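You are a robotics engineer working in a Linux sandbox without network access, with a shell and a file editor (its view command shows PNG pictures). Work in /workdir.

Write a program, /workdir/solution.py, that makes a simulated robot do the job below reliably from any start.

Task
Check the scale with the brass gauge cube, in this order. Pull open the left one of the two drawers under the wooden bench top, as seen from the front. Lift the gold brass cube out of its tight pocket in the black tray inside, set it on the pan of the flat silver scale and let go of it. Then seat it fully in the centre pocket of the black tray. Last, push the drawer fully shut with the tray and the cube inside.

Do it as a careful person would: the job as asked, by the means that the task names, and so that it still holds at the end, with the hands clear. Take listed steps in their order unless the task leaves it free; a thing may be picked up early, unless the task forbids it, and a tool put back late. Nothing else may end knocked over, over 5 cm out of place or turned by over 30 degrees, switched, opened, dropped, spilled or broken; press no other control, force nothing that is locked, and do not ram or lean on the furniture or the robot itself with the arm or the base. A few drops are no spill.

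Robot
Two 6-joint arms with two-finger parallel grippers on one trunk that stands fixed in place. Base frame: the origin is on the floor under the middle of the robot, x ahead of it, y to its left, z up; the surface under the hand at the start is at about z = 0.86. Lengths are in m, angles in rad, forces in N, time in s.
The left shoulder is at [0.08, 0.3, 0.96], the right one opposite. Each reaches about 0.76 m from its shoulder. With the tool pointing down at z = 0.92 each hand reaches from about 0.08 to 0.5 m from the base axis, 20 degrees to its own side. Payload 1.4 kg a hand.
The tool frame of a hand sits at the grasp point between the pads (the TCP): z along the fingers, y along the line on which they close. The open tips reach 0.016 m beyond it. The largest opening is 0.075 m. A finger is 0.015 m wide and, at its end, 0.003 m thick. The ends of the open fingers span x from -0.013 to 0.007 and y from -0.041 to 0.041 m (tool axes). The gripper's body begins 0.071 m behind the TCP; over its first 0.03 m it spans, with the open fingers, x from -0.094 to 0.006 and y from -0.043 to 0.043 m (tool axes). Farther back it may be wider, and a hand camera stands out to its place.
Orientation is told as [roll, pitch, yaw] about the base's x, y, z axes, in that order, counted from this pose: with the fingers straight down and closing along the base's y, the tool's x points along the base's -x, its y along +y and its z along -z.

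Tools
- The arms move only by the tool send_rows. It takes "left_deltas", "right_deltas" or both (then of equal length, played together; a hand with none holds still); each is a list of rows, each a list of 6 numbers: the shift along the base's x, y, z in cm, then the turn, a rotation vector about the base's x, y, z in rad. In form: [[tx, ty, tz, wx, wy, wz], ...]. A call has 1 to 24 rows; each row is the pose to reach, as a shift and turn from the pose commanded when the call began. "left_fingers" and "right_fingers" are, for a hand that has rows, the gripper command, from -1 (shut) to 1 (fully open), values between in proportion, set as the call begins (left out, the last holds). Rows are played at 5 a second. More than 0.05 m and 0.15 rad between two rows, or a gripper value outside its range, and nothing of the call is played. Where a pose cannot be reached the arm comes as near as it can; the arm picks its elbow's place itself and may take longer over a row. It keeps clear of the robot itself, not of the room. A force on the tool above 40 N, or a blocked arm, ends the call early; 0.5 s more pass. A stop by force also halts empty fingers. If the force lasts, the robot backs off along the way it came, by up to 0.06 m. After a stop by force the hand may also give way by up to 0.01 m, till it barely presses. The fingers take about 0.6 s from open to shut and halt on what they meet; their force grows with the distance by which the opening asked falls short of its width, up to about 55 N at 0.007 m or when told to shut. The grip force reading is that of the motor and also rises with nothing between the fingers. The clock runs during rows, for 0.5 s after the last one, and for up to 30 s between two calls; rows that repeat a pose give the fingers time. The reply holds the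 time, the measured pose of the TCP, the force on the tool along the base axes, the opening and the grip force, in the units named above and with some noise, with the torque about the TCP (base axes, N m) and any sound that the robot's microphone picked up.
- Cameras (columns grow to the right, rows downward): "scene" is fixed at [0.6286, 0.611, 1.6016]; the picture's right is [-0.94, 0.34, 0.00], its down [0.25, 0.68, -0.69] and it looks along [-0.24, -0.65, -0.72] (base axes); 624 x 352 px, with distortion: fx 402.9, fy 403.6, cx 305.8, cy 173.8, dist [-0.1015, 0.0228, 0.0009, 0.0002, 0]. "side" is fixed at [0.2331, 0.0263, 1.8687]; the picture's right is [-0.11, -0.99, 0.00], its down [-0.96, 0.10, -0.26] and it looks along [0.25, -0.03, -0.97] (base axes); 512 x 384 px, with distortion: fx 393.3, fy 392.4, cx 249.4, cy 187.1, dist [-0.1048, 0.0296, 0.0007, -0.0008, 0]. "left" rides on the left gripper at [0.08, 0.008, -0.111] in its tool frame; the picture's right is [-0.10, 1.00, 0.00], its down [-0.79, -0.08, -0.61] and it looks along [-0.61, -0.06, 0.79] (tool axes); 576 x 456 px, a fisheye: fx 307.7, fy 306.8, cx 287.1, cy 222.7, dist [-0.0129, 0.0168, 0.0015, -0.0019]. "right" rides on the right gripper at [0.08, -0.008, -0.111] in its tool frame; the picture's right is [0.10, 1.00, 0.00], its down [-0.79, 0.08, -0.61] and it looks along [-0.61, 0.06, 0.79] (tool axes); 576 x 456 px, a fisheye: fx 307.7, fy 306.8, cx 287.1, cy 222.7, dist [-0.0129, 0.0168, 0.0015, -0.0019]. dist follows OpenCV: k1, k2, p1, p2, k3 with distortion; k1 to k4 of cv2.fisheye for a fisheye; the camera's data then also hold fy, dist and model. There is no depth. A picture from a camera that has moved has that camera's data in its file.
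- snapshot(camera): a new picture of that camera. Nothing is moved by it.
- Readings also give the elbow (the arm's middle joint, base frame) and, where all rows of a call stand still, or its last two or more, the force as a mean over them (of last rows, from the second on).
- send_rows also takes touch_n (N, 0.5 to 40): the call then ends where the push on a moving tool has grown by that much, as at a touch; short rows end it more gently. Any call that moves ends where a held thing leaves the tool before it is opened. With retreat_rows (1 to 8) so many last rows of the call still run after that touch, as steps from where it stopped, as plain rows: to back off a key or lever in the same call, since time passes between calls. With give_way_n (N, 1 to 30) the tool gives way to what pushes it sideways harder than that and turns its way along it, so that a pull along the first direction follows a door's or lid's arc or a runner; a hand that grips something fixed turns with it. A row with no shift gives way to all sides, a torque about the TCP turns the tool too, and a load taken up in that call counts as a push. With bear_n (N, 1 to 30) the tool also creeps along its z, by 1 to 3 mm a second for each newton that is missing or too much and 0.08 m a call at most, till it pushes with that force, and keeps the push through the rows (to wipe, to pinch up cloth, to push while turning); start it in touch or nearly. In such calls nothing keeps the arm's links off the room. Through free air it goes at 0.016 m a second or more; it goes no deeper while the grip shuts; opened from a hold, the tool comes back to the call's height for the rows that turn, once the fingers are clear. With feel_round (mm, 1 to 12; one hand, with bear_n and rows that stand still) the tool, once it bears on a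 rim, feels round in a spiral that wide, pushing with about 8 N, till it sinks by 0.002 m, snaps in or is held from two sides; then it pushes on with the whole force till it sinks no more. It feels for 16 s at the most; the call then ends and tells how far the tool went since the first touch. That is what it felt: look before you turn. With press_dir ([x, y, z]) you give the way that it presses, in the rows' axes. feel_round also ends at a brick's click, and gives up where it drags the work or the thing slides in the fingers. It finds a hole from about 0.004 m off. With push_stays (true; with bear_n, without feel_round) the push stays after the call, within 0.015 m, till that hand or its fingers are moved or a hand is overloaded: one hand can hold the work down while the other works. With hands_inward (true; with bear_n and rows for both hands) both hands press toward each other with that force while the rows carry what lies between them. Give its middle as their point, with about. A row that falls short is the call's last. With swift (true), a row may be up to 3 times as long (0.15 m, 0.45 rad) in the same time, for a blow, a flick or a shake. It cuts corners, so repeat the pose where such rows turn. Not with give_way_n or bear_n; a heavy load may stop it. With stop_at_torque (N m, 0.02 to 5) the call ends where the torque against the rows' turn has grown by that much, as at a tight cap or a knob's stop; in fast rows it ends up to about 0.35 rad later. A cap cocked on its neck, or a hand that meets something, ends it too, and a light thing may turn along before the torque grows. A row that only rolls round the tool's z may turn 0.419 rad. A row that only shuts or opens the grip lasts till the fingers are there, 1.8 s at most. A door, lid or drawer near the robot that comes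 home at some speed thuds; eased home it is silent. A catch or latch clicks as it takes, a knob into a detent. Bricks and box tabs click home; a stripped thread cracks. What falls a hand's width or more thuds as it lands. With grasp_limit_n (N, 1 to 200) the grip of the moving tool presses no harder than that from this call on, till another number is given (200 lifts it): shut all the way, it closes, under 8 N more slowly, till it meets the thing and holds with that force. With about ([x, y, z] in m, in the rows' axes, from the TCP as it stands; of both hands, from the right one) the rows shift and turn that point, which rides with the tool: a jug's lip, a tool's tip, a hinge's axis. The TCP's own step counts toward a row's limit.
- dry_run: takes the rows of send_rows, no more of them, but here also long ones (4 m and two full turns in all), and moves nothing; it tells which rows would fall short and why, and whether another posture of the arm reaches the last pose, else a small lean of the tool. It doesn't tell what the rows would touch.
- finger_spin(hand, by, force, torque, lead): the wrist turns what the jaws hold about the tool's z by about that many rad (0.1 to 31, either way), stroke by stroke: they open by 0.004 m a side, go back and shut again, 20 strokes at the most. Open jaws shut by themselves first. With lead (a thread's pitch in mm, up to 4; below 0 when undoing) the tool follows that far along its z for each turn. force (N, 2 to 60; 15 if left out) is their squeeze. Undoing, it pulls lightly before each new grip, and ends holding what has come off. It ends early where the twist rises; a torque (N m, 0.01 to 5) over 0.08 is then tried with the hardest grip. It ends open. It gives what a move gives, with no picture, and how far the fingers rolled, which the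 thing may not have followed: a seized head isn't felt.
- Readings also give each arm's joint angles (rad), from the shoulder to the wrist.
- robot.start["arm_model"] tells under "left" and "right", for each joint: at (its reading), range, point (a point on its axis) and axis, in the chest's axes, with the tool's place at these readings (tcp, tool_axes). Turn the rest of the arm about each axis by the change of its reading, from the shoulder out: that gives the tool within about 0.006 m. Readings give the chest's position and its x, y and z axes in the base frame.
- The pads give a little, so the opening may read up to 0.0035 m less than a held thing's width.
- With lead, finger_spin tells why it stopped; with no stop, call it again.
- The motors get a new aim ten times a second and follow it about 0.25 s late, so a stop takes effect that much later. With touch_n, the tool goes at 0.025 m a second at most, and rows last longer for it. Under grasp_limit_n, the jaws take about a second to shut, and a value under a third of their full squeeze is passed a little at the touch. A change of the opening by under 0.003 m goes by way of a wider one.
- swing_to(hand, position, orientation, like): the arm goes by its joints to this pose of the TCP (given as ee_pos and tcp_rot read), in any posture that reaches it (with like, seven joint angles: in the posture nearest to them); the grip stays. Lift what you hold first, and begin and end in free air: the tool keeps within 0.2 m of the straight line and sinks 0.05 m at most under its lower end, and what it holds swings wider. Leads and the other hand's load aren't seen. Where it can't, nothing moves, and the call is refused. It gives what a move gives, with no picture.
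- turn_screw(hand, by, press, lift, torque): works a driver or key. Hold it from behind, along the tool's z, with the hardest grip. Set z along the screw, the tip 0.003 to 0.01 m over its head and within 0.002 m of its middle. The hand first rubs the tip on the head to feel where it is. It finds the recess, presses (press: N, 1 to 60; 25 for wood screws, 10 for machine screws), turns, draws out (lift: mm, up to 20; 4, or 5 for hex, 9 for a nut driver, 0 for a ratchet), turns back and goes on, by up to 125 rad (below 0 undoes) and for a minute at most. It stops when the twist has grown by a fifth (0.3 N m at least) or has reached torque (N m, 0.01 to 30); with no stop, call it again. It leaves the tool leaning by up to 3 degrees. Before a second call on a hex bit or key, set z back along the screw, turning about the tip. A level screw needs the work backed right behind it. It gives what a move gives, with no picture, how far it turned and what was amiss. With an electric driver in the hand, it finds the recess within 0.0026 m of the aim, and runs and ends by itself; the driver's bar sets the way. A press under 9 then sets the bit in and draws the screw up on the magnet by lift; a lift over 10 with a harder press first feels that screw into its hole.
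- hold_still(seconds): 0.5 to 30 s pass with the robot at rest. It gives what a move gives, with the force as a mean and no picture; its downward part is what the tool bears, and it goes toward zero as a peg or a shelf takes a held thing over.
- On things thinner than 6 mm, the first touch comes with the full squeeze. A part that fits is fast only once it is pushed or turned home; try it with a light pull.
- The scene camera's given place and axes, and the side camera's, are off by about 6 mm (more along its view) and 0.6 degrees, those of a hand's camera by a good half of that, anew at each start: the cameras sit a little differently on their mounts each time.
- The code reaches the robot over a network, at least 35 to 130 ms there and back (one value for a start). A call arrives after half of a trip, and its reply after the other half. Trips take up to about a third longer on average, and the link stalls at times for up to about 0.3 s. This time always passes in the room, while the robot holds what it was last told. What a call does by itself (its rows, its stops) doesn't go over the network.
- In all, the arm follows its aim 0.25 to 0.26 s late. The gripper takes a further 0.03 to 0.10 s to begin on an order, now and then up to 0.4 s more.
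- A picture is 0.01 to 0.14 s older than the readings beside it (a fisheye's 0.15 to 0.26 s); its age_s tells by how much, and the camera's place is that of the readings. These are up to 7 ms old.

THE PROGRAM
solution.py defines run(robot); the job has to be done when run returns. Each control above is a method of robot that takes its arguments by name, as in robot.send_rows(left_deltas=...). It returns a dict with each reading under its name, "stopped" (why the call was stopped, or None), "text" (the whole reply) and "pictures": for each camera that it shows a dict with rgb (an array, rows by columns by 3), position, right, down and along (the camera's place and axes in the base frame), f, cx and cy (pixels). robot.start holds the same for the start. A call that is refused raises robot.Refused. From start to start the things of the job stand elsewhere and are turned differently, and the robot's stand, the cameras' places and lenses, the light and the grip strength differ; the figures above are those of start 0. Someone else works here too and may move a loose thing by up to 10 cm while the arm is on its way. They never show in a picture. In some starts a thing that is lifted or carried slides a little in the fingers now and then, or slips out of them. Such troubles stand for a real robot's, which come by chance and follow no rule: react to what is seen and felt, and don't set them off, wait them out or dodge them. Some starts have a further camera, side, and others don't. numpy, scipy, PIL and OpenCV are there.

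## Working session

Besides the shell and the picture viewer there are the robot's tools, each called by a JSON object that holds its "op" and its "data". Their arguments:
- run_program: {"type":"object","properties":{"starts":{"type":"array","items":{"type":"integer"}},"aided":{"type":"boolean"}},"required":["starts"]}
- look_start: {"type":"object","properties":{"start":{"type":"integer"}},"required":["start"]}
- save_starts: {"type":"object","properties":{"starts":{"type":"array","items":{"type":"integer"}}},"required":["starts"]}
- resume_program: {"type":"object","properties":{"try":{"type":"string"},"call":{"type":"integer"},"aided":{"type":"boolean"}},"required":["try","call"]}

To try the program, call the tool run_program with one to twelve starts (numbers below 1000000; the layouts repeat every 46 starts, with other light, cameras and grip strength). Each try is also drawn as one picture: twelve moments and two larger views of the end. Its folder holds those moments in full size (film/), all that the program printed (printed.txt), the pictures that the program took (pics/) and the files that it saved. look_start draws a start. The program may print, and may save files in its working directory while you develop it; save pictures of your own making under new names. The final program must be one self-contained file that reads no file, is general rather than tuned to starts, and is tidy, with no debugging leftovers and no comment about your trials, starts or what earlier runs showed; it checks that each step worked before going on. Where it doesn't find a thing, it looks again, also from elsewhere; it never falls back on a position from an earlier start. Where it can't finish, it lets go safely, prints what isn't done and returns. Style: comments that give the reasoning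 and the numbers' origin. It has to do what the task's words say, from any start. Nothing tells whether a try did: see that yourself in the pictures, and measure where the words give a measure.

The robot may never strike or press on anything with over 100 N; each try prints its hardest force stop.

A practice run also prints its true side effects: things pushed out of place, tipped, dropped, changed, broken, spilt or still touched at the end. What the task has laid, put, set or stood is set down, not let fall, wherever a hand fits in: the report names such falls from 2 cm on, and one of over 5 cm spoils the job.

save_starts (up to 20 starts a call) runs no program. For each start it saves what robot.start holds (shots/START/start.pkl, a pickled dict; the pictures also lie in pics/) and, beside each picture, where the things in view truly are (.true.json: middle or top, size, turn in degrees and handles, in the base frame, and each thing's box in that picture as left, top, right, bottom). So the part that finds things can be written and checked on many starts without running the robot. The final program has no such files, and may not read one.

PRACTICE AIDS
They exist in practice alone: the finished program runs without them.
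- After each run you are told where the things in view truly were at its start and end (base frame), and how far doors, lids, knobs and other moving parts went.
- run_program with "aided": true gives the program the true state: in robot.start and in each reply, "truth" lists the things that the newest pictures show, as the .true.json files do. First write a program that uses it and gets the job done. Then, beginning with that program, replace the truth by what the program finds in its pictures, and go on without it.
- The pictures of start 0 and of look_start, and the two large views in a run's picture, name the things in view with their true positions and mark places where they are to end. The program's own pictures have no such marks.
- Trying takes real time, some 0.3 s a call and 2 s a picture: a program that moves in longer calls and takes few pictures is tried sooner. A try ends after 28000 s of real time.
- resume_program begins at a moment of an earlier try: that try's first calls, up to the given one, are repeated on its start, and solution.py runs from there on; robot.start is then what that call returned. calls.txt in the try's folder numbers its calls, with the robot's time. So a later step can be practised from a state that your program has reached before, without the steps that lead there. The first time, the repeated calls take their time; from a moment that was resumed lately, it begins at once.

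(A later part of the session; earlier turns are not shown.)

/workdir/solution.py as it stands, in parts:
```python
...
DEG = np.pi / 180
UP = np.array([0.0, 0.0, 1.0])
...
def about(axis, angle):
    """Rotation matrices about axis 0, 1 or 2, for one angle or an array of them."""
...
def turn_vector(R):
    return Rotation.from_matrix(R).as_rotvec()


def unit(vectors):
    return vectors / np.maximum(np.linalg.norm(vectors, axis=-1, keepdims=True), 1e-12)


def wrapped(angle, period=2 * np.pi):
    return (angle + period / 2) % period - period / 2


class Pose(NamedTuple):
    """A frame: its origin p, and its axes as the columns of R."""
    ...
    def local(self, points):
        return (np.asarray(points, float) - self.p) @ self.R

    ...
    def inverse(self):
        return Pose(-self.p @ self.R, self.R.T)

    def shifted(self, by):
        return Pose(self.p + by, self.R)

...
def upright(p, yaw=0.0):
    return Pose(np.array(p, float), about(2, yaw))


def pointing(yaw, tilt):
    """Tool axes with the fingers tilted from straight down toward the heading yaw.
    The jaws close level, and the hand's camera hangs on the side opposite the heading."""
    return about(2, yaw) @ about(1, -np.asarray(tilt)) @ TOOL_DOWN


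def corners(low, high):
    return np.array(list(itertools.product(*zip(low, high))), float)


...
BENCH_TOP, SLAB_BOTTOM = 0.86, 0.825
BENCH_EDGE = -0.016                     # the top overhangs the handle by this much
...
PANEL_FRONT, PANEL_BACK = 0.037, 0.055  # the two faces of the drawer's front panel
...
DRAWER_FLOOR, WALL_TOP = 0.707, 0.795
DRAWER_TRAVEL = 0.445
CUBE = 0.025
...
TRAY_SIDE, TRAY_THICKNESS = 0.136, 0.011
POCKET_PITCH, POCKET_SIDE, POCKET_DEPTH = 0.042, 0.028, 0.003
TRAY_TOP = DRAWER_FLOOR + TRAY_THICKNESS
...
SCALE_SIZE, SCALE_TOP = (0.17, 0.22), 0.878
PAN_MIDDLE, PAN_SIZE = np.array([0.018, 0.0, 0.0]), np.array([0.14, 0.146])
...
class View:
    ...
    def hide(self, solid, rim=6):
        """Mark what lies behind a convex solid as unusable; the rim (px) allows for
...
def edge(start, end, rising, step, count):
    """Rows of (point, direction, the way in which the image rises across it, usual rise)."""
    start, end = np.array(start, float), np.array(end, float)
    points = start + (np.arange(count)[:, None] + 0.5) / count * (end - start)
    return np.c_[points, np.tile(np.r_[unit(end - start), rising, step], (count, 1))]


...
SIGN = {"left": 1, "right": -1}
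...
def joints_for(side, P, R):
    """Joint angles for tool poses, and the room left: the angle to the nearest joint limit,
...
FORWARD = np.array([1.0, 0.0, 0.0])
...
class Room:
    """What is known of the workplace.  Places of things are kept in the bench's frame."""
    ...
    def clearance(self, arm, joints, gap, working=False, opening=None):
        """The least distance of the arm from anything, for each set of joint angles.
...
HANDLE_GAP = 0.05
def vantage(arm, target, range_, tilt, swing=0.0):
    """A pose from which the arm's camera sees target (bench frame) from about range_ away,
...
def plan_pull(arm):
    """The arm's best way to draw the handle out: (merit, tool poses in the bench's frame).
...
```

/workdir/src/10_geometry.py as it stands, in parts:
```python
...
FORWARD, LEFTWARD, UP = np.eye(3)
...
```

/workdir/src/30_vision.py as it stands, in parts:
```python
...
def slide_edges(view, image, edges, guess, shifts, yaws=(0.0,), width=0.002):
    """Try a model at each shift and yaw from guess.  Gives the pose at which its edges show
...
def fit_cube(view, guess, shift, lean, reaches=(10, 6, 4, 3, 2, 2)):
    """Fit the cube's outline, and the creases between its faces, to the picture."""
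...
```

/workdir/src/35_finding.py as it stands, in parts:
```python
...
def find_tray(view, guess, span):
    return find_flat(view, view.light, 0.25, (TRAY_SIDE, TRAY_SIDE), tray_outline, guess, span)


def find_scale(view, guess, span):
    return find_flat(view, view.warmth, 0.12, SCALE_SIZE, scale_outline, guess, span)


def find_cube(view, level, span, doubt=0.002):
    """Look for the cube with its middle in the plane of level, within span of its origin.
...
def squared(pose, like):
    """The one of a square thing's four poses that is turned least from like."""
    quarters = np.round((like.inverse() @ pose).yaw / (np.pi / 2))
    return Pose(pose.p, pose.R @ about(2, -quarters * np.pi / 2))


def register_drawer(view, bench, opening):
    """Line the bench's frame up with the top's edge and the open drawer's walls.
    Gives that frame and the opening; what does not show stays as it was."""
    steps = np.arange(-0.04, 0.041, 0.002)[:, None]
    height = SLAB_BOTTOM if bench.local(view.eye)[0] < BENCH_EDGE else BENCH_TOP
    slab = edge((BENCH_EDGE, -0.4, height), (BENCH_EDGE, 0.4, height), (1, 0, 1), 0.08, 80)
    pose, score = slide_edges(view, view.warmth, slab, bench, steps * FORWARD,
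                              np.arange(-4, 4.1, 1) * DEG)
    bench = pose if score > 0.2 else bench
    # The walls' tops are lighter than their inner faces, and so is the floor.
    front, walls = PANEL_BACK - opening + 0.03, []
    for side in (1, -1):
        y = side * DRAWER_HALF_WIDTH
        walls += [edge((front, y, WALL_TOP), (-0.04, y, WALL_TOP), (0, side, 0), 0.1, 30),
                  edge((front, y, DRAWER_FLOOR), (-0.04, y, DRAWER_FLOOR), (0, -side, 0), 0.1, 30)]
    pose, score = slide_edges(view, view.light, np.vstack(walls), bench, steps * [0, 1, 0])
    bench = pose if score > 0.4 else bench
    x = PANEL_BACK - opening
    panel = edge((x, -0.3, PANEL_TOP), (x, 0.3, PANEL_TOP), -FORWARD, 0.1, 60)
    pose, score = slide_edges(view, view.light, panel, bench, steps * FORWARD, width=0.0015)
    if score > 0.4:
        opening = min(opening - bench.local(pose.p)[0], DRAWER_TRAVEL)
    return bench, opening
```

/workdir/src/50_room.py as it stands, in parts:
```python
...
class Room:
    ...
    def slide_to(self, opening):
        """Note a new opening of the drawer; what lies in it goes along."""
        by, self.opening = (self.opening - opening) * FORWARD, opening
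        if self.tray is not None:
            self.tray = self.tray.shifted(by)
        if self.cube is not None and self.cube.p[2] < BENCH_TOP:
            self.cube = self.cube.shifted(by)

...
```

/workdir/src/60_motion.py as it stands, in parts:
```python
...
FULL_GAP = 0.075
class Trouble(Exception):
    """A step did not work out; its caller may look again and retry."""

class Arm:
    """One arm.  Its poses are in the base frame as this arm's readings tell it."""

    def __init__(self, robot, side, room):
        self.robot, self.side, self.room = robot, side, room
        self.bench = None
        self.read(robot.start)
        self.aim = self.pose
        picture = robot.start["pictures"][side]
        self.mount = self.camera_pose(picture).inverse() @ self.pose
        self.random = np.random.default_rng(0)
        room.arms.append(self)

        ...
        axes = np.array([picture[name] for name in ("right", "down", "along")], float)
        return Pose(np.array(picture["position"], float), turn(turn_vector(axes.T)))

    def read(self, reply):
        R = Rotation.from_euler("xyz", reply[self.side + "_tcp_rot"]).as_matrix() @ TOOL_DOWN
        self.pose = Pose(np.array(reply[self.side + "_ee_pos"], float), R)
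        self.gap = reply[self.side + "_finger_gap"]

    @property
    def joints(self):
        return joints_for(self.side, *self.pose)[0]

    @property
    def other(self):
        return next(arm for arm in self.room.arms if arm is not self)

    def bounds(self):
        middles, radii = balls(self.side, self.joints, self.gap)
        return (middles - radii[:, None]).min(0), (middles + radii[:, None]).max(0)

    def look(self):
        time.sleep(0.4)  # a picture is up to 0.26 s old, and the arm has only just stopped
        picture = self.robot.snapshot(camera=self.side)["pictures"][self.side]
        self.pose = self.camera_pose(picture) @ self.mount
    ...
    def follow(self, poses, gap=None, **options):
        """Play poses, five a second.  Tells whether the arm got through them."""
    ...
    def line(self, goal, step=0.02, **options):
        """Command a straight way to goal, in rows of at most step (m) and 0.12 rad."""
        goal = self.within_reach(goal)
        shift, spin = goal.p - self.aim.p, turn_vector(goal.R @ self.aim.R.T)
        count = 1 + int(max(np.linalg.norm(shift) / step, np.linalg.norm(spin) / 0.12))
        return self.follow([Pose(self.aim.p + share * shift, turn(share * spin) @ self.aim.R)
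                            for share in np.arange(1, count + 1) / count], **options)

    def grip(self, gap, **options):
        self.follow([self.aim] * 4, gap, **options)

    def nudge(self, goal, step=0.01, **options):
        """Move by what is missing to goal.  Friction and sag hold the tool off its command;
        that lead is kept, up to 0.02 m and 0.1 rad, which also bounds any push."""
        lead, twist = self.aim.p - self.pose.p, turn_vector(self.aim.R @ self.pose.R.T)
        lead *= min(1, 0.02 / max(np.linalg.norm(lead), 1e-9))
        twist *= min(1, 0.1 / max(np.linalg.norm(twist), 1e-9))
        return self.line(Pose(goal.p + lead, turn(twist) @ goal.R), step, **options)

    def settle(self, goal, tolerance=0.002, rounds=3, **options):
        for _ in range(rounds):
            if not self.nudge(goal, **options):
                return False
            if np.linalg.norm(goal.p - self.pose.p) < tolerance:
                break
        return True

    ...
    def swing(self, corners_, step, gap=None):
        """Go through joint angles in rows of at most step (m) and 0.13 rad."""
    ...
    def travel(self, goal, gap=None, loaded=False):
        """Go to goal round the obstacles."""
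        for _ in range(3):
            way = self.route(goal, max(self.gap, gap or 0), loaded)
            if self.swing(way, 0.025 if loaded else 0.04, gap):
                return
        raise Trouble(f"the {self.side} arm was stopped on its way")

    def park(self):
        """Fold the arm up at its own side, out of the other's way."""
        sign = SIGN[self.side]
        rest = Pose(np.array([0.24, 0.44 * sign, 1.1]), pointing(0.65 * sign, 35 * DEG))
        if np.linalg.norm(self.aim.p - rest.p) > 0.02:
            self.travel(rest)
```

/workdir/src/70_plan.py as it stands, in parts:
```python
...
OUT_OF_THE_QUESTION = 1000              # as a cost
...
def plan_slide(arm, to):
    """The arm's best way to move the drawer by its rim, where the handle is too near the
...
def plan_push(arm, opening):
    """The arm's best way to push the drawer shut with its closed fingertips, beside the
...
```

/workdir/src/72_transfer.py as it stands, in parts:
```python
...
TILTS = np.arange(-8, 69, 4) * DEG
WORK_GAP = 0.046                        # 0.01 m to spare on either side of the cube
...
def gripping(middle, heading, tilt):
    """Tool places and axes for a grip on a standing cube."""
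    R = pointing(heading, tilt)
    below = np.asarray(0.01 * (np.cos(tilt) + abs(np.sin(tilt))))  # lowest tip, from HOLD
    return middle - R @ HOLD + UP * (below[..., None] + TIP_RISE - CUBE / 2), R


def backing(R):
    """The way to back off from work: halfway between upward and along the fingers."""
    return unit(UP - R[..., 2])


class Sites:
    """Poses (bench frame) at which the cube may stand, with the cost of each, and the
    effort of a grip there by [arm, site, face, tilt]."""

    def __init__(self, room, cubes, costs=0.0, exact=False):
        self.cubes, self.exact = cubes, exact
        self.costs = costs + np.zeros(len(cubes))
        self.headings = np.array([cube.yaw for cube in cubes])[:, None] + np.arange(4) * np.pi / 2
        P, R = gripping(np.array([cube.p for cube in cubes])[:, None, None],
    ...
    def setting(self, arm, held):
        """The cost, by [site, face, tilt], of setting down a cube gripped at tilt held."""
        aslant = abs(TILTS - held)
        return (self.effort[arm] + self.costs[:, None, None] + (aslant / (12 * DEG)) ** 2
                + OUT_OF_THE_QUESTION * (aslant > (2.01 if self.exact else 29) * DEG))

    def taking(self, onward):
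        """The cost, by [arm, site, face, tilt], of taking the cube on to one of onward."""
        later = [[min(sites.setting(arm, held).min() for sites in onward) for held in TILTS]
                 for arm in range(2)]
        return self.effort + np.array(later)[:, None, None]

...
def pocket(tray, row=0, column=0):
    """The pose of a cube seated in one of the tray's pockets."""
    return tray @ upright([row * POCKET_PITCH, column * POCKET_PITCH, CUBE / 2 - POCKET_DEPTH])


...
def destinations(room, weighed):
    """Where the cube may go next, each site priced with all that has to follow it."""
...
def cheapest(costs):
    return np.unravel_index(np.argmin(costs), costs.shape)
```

```bash
cd /workdir && cat > src/80_job.py <<'E'


# ---------------------------------------------------------------------------
# The job
# ---------------------------------------------------------------------------

LEAST_HELD_GAP = 0.018   # the pads give 0.0035 m; under this the cube is not between them
WIDEST_OPENING = DRAWER_TRAVEL - 0.015


class Job:
    def __init__(self, robot):
        self.robot, self.room = robot, Room()
        self.arms = [Arm(robot, side, self.room) for side in SIGN]
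        self.holder = None  # the arm that holds the cube
        self.held = None    # and the cube's pose in that tool's frame

    # ----- Looking -----

    def visit(self, target, range_, tilt, swing=0.0):
        """Look at target (bench frame) from some way off, with the better placed arm."""
        offers = [(*vantage(arm, target, range_, tilt, swing), arm)
                  for arm in ([self.holder] if self.holder else self.arms)]
        pose, _, arm = min(offers, key=lambda offer: offer[1] + 0.3 * offer[2].parked)
        arm.other.park()
        arm.travel(pose, None if self.holder else FULL_GAP)
        return arm, self.look(arm)

    def look(self, arm):
        view = arm.look()
        if arm is self.holder:
            self.check_hold()
            # Sliding between the pads, the cube can only shift along them and pivot.
            cube, support = fit_cube(view, arm.pose @ self.held, (0.003, 0.002, 0.003),
                                     (2 * DEG, 3 * DEG, 2 * DEG), (20, 14, 10, 6, 4, 3, 2))
            if support > 0.4:
                self.held = arm.pose.inverse() @ cube
            view.hide((arm.pose @ self.held).place(corners([-CUBE / 2] * 3, [CUBE / 2] * 3)), 4)
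        return view

    def check_hold(self):
        if self.holder.gap < LEAST_HELD_GAP:
            self.holder = None
            raise Trouble("the cube has slipped out of the fingers")

    def survey_drawer(self):
        """Find the tray, the drawer's true opening and, if it lies in there, the cube."""
        room = self.room
        for aside, tilt in ((-0.08, 10), (0.15, 30), (-0.18, 40)):
            middle = np.array([(PANEL_BACK - room.opening) / 2 + 0.02, aside, TRAY_TOP])
            arm, view = self.visit(middle, 0.38, tilt * DEG)
            tray = find_tray(view, arm.bench @ upright(middle * [1, 0, 1]), 0.28)
            if tray is None:
                continue
            # The tray lies level at a known height, which gives the camera's true lean.
            seen = arm.bench.inverse() @ tray
            level = tray @ upright([*seen.p[:2], TRAY_TOP], seen.yaw).inverse()
            frame, room.opening = register_drawer(view, level, room.opening)
            seen = frame.inverse() @ tray
            room.tray = upright(seen.p, wrapped(seen.yaw, np.pi / 2))
            arm.anchor(room.tray.p, tray.p)
            if self.holder is None and room.cube is None:
                room.cube = self.spot_cube(view, frame, middle, 0.45)
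            return
        raise Trouble("the tray does not show in the drawer")

    def survey_top(self):
        """Find the scale and, if it lies on the top, the cube."""
        room = self.room
        middle = room.scale.p
        for range_, tilt, aside in ((0.33, 35, 0), (0.45, 45, 0.15), (0.45, 45, -0.15)):
            arm, view = self.visit(middle + aside * LEFTWARD, range_, tilt * DEG)
            scale = find_scale(view, arm.bench @ room.scale, 0.2)
            if scale is None:
                continue
            seen = arm.bench.inverse() @ scale
            level = scale @ upright([*seen.p[:2], SCALE_TOP], seen.yaw).inverse()
            frame = register_top(view, level)
            seen = frame.inverse() @ scale
            room.scale = upright(seen.p, seen.yaw)
            arm.anchor(room.scale.p, scale.p)
            if self.holder is None and room.cube is None:
                room.cube = self.spot_cube(view, frame, middle, 0.45)
            return
        raise Trouble("the scale does not show on the bench")

    def spot_cube(self, view, frame, near, span):
        """The cube's pose (bench frame) if it shows within span of near, on the tray or
        the scale or beside it.  frame is the bench's frame as it lies in the view."""
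        if near[2] > SLAB_BOTTOM:
            thing, size, heights = self.room.scale, SCALE_SIZE, (SCALE_TOP, BENCH_TOP)
        else:
            thing, size = self.room.tray, (TRAY_SIDE, TRAY_SIDE)
            heights = (TRAY_TOP - POCKET_DEPTH, DRAWER_FLOOR)
        on_thing = [np.all(2 * abs(thing.local(near)[:2]) < size)]
        for on in on_thing + [not on_thing[0]]:
            cube = find_cube(view, frame @ upright([*near[:2], heights[not on] + CUBE / 2]), span)
            if cube is not None:
                cube = frame.inverse() @ cube
                if np.all(2 * abs(thing.local(cube.p)[:2]) < size) == on:
                    return cube
        return None

    def take_bearings(self, arm, near, frame=None):
        """Look, at work near this place.  Gives the view and the bench's frame as the tray
        or the scale places it in that view; frame is the like from the last look."""
        room, view = self.room, self.look(arm)
        on_top = near[2] > SLAB_BOTTOM
        known, find = (room.scale, find_scale) if on_top else (room.tray, find_tray)
        guess = (frame or arm.bench) @ known
        seen = find(view, guess, 0.03)
        if seen is None and frame is None:
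            seen = find(view, guess, 0.14)
        if seen is None:
            if frame is None and np.linalg.norm(near - known.p) < 0.1:
                raise Trouble(f"the {'scale' if on_top else 'tray'} is not where it was")
            return view, frame or arm.bench
        moved = guess.inverse() @ seen
        if np.linalg.norm(moved.p[:2]) > 0.035 or abs(moved.yaw) > 10 * DEG:
            there = known @ upright(moved.p * [1, 1, 0], moved.yaw)
            room.scale, room.tray = (there, room.tray) if on_top else (room.scale, there)
            raise Trouble(f"the {'scale' if on_top else 'tray'} has been moved")
        arm.anchor(known.p, seen.p)
        return view, seen @ known.inverse()

    def search_cube(self):
        for survey in (self.survey_drawer, self.survey_top):
            survey()
            if self.room.cube is not None:
                return
        raise Trouble("the cube does not show in the drawer or on the bench")

    # ----- The drawer -----

    def pull_drawer(self):
        (_, way), arm = max(((plan_pull(arm), arm) for arm in self.arms), key=lambda x: x[0][0])
        if not way:
            raise Trouble("the handle is out of reach")
        arm.other.park()
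        inward = (arm.bench @ way[0]).R[:, 2]
        arm.travel((arm.bench @ way[0]).shifted(-0.1 * inward), HANDLE_GAP)
        try:
            for back in (0.045, 0.0):
                self.sight_handle(arm)
                arm.settle((arm.bench @ way[0]).shifted(-back * inward), 0.004)
            arm.grip(0, 8, grasp_limit_n=20)
            if not 0.007 < arm.gap < 0.02:  # the bar is 0.012 m thick
                raise Trouble("the fingers missed the handle")
            start = arm.pose.p
            arm.anchor(way[0].p, start)
            arm.follow([arm.bench @ pose for pose in way[:2] + way[2:-2:2] + way[-2:] + way[-1:]])
            if arm.gap < 0.007:
                raise Trouble("the handle slipped out of the fingers")
            # The soft wrist stretches, so the drawer trails the reading by about a centimetre.
            self.room.slide_to((start - arm.pose.p) @ arm.bench.R[:, 0] - 0.01)
        finally:
            arm.grip(0.035)
            arm.line(arm.aim.shifted(-0.05 * arm.aim.R[:, 2]))

    def slide_drawer(self, to):
        room = self.room
        (cost, way), arm = min(((plan_slide(arm, to), arm) for arm in self.arms),
                               key=lambda x: x[0][0])
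        if cost > OUT_OF_THE_QUESTION:
            raise Trouble("the drawer's rim is out of reach")
        arm.other.park()
        arm.travel(arm.bench @ way[0], FULL_GAP)
        try:
            arm.settle(arm.bench @ way[1].shifted(-0.008 * UP), 0.004)
            arm.grip(0, 8, grasp_limit_n=20)
            if not 0.004 < arm.gap < 0.025:  # the walls are 0.01 m thick, the panel 0.018 m
                raise Trouble("the fingers missed the drawer's rim")
            start, along = arm.pose, arm.bench.R[:, 0]
            arm.settle(start.shifted((room.opening - to) * along), 0.006, 2)
            room.slide_to(room.opening + (start.p - arm.pose.p) @ along)
        finally:
            arm.grip(FULL_GAP)
            arm.line(arm.aim.shifted(0.06 * UP))

    def shut_drawer(self):
        room = self.room
        for opening in room.opening - np.arange(0, 0.2, 0.04):
            # Reckon with the drawer standing 0.015 m further out than is thought.
            (cost, way), arm = min(((plan_push(arm, opening + 0.015), arm) for arm in self.arms),
                                   key=lambda x: x[0][0] + 0.3 * x[1].parked)
            if cost < 12:
                break
        else:
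            raise Trouble("the drawer's front is out of reach")
        if opening < room.opening:
            self.slide_drawer(opening - 0.02)
        arm.other.park()
        way = [arm.bench @ pose for pose in way]
        arm.travel(way[0], 0.0)
        inward = arm.bench.R[:, 0]
        way[-1] = way[-1].shifted(-0.015 * inward)
        for pose in way[1:]:
            if not arm.line(pose):
                break
        # The last stretch goes by force, so that the drawer comes home without being rammed.
        arm.press(inward, 12, 20)
        arm.press(inward, 15, 10)
        room.slide_to(max(arm.bench.local(way[-1].p)[0] + 0.015 - arm.bench.local(arm.pose.p)[0], 0))
        arm.line(arm.pose.shifted(-0.08 * inward))

    # ----- The cube -----

    def best_grip(self, onward):
        """(cost, arm, heading, tilt) of the grip that suits what is to follow."""
        here = Sites(self.room, [self.room.cube])
        costs = here.taking(onward) + np.reshape([0.3 * arm.parked for arm in self.arms], (2, 1, 1, 1))
        index, _, face, tilt = cheapest(costs)
        return costs.min(), self.arms[index], here.headings[0, face], TILTS[tilt]

    def make_room(self, weighed):
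        """Move the drawer if the tray is much better reached at another opening."""
        room = self.room
        now, costs = room.opening, {}
        for opening in (now, WIDEST_OPENING, now - 0.05, now - 0.1):
            room.slide_to(opening)
            costs[opening] = self.best_grip(destinations(room, weighed))[0] + 3 * (opening != now)
        room.slide_to(now)
        best = min(costs, key=costs.get)
        if abs(best - now) > 0.015:
            self.slide_drawer(best)
            room.cube = None
            self.search_cube()

    def pick(self, weighed):
        room = self.room
        cost, arm, heading, tilt = self.best_grip(destinations(room, weighed))
        if cost > OUT_OF_THE_QUESTION:
            raise Trouble("no grip on the cube is within reach")
        cube, frame = upright(room.cube.p, heading), None
        goal = Pose(*gripping(cube.p, heading, tilt))
        arm.other.park()
        arm.travel(arm.bench @ goal.shifted(0.07 * backing(goal.R)), WORK_GAP)
        for back in (0.025, 0, 0, 0):
            view, frame = self.take_bearings(arm, cube.p, frame)
            room.cube = self.spot_cube(view, frame, cube.p, 0.12)
            if room.cube is None:
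                raise Trouble("the cube is not where it was")
            seen = squared(room.cube, cube)
            if np.linalg.norm(seen.p - cube.p) > 0.03 or abs(wrapped(seen.yaw - heading)) > 20 * DEG:
                raise Trouble("the cube lies elsewhere than was planned for")
            cube = upright(seen.p, seen.yaw)
            goal = Pose(*gripping(cube.p, cube.yaw, tilt))
            goal = frame @ goal.shifted(back * backing(goal.R))
            self.held = arm.pose.inverse() @ frame @ cube
            if not back and np.linalg.norm(goal.p - arm.pose.p) < 0.003:
                break
            arm.settle(goal)
        arm.grip(0, 8, grasp_limit_n=40)
        room.cube = None
        if not LEAST_HELD_GAP < arm.gap < CUBE + 0.003:
            raise Trouble("the fingers did not close squarely on the cube")
        self.holder = arm
        # Straight up until it is out of its pocket.
        arm.nudge(arm.pose.shifted(0.025 * UP), 0.005)
        self.check_hold()
        arm.withdraw(0.045)
        self.look(arm)

    def set_down(self, weighed):
        """Set the held cube down at the best next site; tells whether that was its goal."""
        room, arm = self.room, self.holder
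        grip_tilt = np.arctan2(-self.held.R[0, 2], -self.held.R[2, 2])
        onward = destinations(room, weighed)
        costs = [sites.setting(self.arms.index(arm), grip_tilt) for sites in onward]
        choice = np.argmin([cost.min() for cost in costs])
        sites, (site, face, tilt) = onward[choice], cheapest(costs[choice])
        if costs[choice].min() > OUT_OF_THE_QUESTION:
            raise Trouble("no place to set the cube down is within reach")
        slant = 0.0 if sites.exact else TILTS[tilt] - grip_tilt
        place = upright(sites.cubes[site].p, sites.headings[site, face])
        touching = place @ Pose(UP * CUBE / 2 * (np.cos(slant) + abs(np.sin(slant)) - 1),
                                about(1, -slant))
        goal = touching @ self.held.inverse()
        arm.travel(arm.bench @ goal.shifted(0.07 * backing(goal.R)), loaded=True)
        frame = None
        for rise in (0.03, 0.012, 0.008, 0.008, 0.008) if sites.exact else (0.03, 0.012):
            _, frame = self.take_bearings(arm, place.p, frame)
            goal = frame @ touching.shifted(rise * UP) @ self.held.inverse()
            miss = goal.p - arm.pose.p
            if np.linalg.norm(miss[:2]) < 0.001 and abs(miss[2]) < 0.004:
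                break
            arm.settle(goal, 0.001)
        down = -frame.R[:, 2]
        arm.press(down, 4, 12)
        self.check_hold()
        if sites.exact:
            self.look(arm)
            arm.press(down, 10, 24, feel_round=5)
            self.look(arm)
        arm.grip(WORK_GAP, 6)
        self.holder = None
        arm.withdraw(0.08)
        view, frame = self.take_bearings(arm, place.p, frame)
        room.cube = self.spot_cube(view, frame, place.p, 0.12)
        return choice == 0

    def on_pan(self):
        offset = (self.room.scale.local(self.room.cube.p) - PAN_MIDDLE)[:2]
        return np.all(abs(offset) < PAN_SIZE / 2 - CUBE / 2) and self.room.cube.p[2] > SCALE_TOP

    def seated(self):
        return np.all(abs(self.room.tray.local(self.room.cube.p)[:2]) < 0.002)

    def bring_cube(self, weighed):
        """Bring the cube to the pan or, once it is weighed, into the centre pocket."""
        room, delivered = self.room, False
        for _ in range(16):
            try:
                if self.holder is None:
                    if room.cube is None:
                        self.search_cube()
                    if delivered and (self.seated() if weighed else self.on_pan()):
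                        return
                    self.make_room(weighed)
                    self.pick(weighed)
                delivered = False
                delivered = self.set_down(weighed)
            except Trouble as trouble:
                print(f"Trying again: {trouble}.")
                self.recover()
        raise Trouble("the cube did not get there")

    def recover(self):
        if self.holder is not None and self.holder.gap < LEAST_HELD_GAP:
            self.holder = None
        self.room.cube = None
        for arm in self.arms:
            if not arm.parked and self.room.clearance(arm, arm.joints, arm.gap) < 0.03:
                if arm is not self.holder:
                    arm.grip(WORK_GAP)
                arm.withdraw(0.05)
E
python3 - <<'E'
s=open('/workdir/src/60_motion.py').read()
s=s.replace('''    def grip(self, gap, **options):
        self.follow([self.aim] * 4, gap, **options)
''','''    def grip(self, gap, rows=4, **options):
        self.follow([self.aim] * rows, gap, **options)

    def press(self, way, force, rows, **options):
        """Creep along way until the tool bears on something with this force."""
        self.follow([self.aim] * rows, bear_n=force, press_dir=way.tolist(), **options)
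        self.aim = self.pose

    def withdraw(self, by):
        self.nudge(self.pose.shifted(by * backing(self.pose.R)))

    def anchor(self, on_bench, found):
        """Shift this arm's idea of the bench so that a known point lies where it was found."""
        self.bench = self.bench.shifted(found - self.bench.place(on_bench))
''')
s=s.replace('''    def park(self):
        """Fold the arm up at its own side, out of the other's way."""
        sign = SIGN[self.side]
        rest = Pose(np.array([0.24, 0.44 * sign, 1.1]), pointing(0.65 * sign, 35 * DEG))
        if np.linalg.norm(self.aim.p - rest.p) > 0.02:
            self.travel(rest)
''','''    @property
    def parked(self):
        return np.linalg.norm(self.aim.p - self.rest.p) < 0.02

    def park(self):
        if not self.parked:
            self.travel(self.rest)
''')
s=s.replace('''        self.random = np''','''        # Folded up at its own side, it is out of the other arm's way.
        self.rest = Pose(np.array([0.24, 0.44 * SIGN[side], 1.1]),
                         pointing(0.65 * SIGN[side], 35 * DEG))
        self.random = np''')
s=s.replace('''            if self.swing(way, 0.025 if loaded else 0.04, gap):
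                return
''','''            if self.swing(way, 0.025 if loaded else 0.04, gap):
                return
            if loaded and self.gap < CUBE / 2:
                raise Trouble("the cube has slipped out of the fingers")
''')
s=s.replace('''class Arm:''','''def backing(R):
    """The way to back off from work: halfway between upward and along the fingers."""
    return unit(UP - R[..., 2])


class Arm:''')
open('/workdir/src/60_motion.py','w').write(s)
s=open('/workdir/src/72_transfer.py').read()
a=s.index("def backing"); b=s.index("class Sites")
s=s[:a]+s[b:]
open('/workdir/src/72_transfer.py','w').write(s)
s=open('/workdir/src/35_finding.py').read()
a=s.index("def register_drawer"); b=s.index("    # The walls' tops")
s=s[:a]+'''SHIFTS = np.arange(-0.04, 0.041, 0.002)[:, None]


def register_top(view, bench):
    """Line the bench's frame up with the front edge of its wooden top, if that shows."""
    height = SLAB_BOTTOM if bench.local(view.eye)[0] < BENCH_EDGE else BENCH_TOP
    slab = edge((BENCH_EDGE, -0.4, height), (BENCH_EDGE, 0.4, height), (1, 0, 1), 0.08, 80)
    pose, score = slide_edges(view, view.warmth, slab, bench, SHIFTS * FORWARD,
                              np.arange(-4, 4.1, 1) * DEG)
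    return pose if score > 0.2 else bench


def register_drawer(view, bench, opening):
    """Line the bench's frame up with its top and the open drawer's walls.
    Gives that frame and the opening; what does not show stays as it was."""
    bench = register_top(view, bench)
'''+s[b:].replace("steps * [0, 1, 0]","SHIFTS * LEFTWARD").replace("steps *","SHIFTS *")
open('/workdir/src/35_finding.py','w').write(s)
E
cat > tools/devlog.py <<'E'

# ---- development only ----
import pickle, inspect, traceback
LOG=[]; TXT=[]; FITS=[]; LAST={}
def note(*a): TXT.append(' '.join(str(x) for x in a))
np.set_printoptions(precision=4,suppress=True,linewidth=250)
def things(r): return {x['name']:x for x in r.get('truth',[])}
def mm(x): return (np.array(x)*1000).round(1)
def true_rel(r):
    T=things(r); LAST.update(T); out=''
    if 'brass cube' in T:
        c=T['brass cube']; t=LAST.get('black sample tray middle centre pocket'); p=LAST.get('parts scale pan')
        ref=t if c['centre'][2]<0.83 else p
        if ref: out+=f" TRUE cube rel {mm(upright(ref.get('top',ref.get('centre')),(ref['yaw']+90)*DEG).local(c['centre']))} yaw {wrapped(c['yaw']-ref['yaw'],90):.1f} "+str({k:v for k,v in c.items() if k not in('name','centre','yaw','size','box','top')} or '')
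    return out
class Spy:
    def __init__(s,robot): s.r=robot; s.start=robot.start; s.Refused=robot.Refused; s.n=0; s.last=robot.start; LAST.update(things(robot.start)); LOG.append(('start','',0,None,robot.start))
    def __getattr__(s,name):
        f=getattr(s.r,name)
        def g(**kw):
            r=f(**kw); s.n+=1
            st=[x.function for x in inspect.stack(0)[1:9] if x.function not in('g','run','<module>','_run_code','_run_module_code','run_path','follow','line','swing','look','_run_module_as_main','w','bring_cube')]
            tag='<'.join(st[:3])
            if name=='snapshot':
                LOG.append((tag,kw['camera'],s.n,s.last,r)); note(f'#{s.n} snap {kw["camera"]} {tag}'+true_rel(r))
            elif name!='dry_run':
                s.last=r; sd='left' if 'left_deltas' in kw or kw.get('hand')=='left' else 'right'
                extra=[l for l in r['text'].split('\n') if not l.startswith(('left_','right_','chest','time_s','truth')) and 'joints allow' not in l]
                rows=kw.get(sd+'_deltas',[[0]*6]); LOG.append((tag,sd,s.n,kw,r))
                note(f'#{s.n} t={r["time_s"]} {sd[0]} {tag} n={len(rows)} d={np.round(np.array(rows[-1][:3])*10,1)} p={r[sd+"_ee_pos"]} F={r[sd+"_ft_force"]} gap={r[sd+"_finger_gap"]}/{r[sd+"_grip_force"]}',r['stopped'] or '',extra or '')
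            return r
        return g
def _wrap_fit(name):
    f=globals()[name]
    def w(view,*a):
        r=f(view,*a); FITS.append((LOG[-1][2],name,a,r)); return r
    globals()[name]=w
for _n in ('find_tray','find_scale','find_cube','register_drawer','register_top'): _wrap_fit(_n)
def _wrap_job():
    tb,sc,lk,bg=Job.take_bearings,Job.spot_cube,Job.look,Job.best_grip
    def rel(job,cube):
        ref=job.room.tray if cube.p[2]<0.83 else job.room.scale@upright(PAN_MIDDLE); q=ref.inverse()@cube
        return f'{mm(q.p+(UP*POCKET_DEPTH if cube.p[2]<0.83 else 0))} yaw {wrapped(q.yaw,np.pi/2)/DEG:.1f} lean {(q.R[:2,2]/DEG).round(1)}'
    def w(job,arm,near,frame=None):
        b=arm.bench; v,fr=tb(job,arm,near,frame)
        note('   bearings drift',mm(arm.bench.p-b.p),'lean',(turn_vector(fr.R@b.R.T)/DEG).round(1),'UNSEEN' if fr is frame or fr is b else '',('held '+rel(job,fr.inverse()@arm.pose@job.held)) if job.holder else ''); return v,fr
    Job.take_bearings=w
    def w(job,*a):
        c=sc(job,*a); note('   spot',c and rel(job,c)); return c
    Job.spot_cube=w
    def w(job,arm):
        h=job.held; v=lk(job,arm)
        if arm is job.holder:
            FITS.append((LOG[-1][2],'held',(arm.pose@h,),arm.pose@job.held)); note('   in hand',mm(job.held.p),'tilt',round(np.arctan2(-job.held.R[0,2],-job.held.R[2,2])/DEG,1),'change',mm(job.held.p-h.p),(turn_vector(h.R.T@job.held.R)/DEG).round(1),'UNSEEN' if h is job.held else '')
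        return v
    Job.look=w
_wrap_job()
def _plain(x):
    if isinstance(x,Pose): return ('Pose',x.p,x.R)
    if isinstance(x,(tuple,list)): return [_plain(y) for y in x]
    return x
def save():
    pickle.dump(LOG,open('log.pkl','wb')); pickle.dump(_plain(FITS),open('fits.pkl','wb')); open('log.txt','w').write('\n'.join(TXT)+'\n')
_print=print
def print(*a): note('PRINT',*a); _print(*a)
E
cat > src/exp3.py <<'E'
def run(robot):
    robot=Spy(robot); job=Job(robot); room=job.room
    d=things(robot.start)['left inspection bench drawer']
    H=np.array(d['handles'][0]); u=-np.array(d['axis']); bench=upright(H*[1,1,0],np.arctan2(u[1],u[0]))
    job.sight_handle=lambda arm: arm.look()
    try:
        for a in job.arms:
            a.bench=bench; sg=SIGN[a.side]
            if a.pose.p[2]<0.98: a.line(Pose(a.pose.p+[-0.05,0,0.13],pointing(0,15*DEG)),0.04)
            g=Pose(np.array([0.31,0.3*sg,1.08]),pointing(-20*sg*DEG,45*DEG))
            a.swing([a.joints,joints_for(a.side,*g)[0]],0.04)
        for a in job.arms: a.look()
        room.scale=upright([0.124,-0.184,SCALE_TOP])
        job.pull_drawer()
        job.bring_cube(False); job.bring_cube(True)
        job.shut_drawer()
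        for a in job.arms: a.park()
    except Trouble as t: print('gave up',t)
    except Exception: note(traceback.format_exc()); raise
    finally: save()
E
cat src/[0-9][0-9]_*.py tools/devlog.py src/exp3.py > solution.py; python3 -c "import solution"
```

```text
(no output)
```

{"op": "run_program", "data": {"starts": [2], "aided": true}}

```text
start 2: the program ran to its end; ended at 197 s after 112 calls; force stops 0; side effects: sample tray was pushed out of place; picture: runs/011_start2/film.png
truly, at the start (base frame, m): left inspection bench drawer middle [0.78, -0.308, 0.737], slid to 0.0 (shut 0.0, open 0.445); parts scale pan top [0.614, -0.402, 0.878], turned -135.0 degrees; parts scale tare button middle [0.501, -0.367, 0.879], slid to -0.0 (shut 0.0, open 0.002); parts scale middle [0.601, -0.389, 0.869], turned -135.0 degrees; hand brush middle [0.247, -0.644, 0.899], turned -132.0 degrees
truly, at the end (base frame, m): left inspection bench drawer middle [0.78, -0.308, 0.737], slid to -0.0 (shut 0.0, open 0.445); parts scale pan top [0.614, -0.402, 0.878], turned -135.0 degrees; hand brush middle [0.247, -0.644, 0.899], turned -132.0 degrees; parts scale tare button middle [0.501, -0.367, 0.879], slid to -0.0 (shut 0.0, open 0.002); parts scale middle [0.601, -0.389, 0.869], turned -135.0 degrees
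truly, parts that move: left inspection bench drawer slides from 0 (shut) to 445 (open) mm: 0 at the start, 0 to 379.8 on the way, -0 at the end; parts scale tare button slides from 0 (shut) to 2 (open) mm: -0 at the start, -0 to -0 on the way, -0 at the end; press ram slides from 0 (shut) to 38 (open) mm: -0 at the start, -0 to -0 on the way, -0 at the end; press lever turns from 0 (shut) to 90 (open) degrees: -0 at the start, -0 to -0 on the way, -0 at the end
Trying again: the tray has been moved.
```

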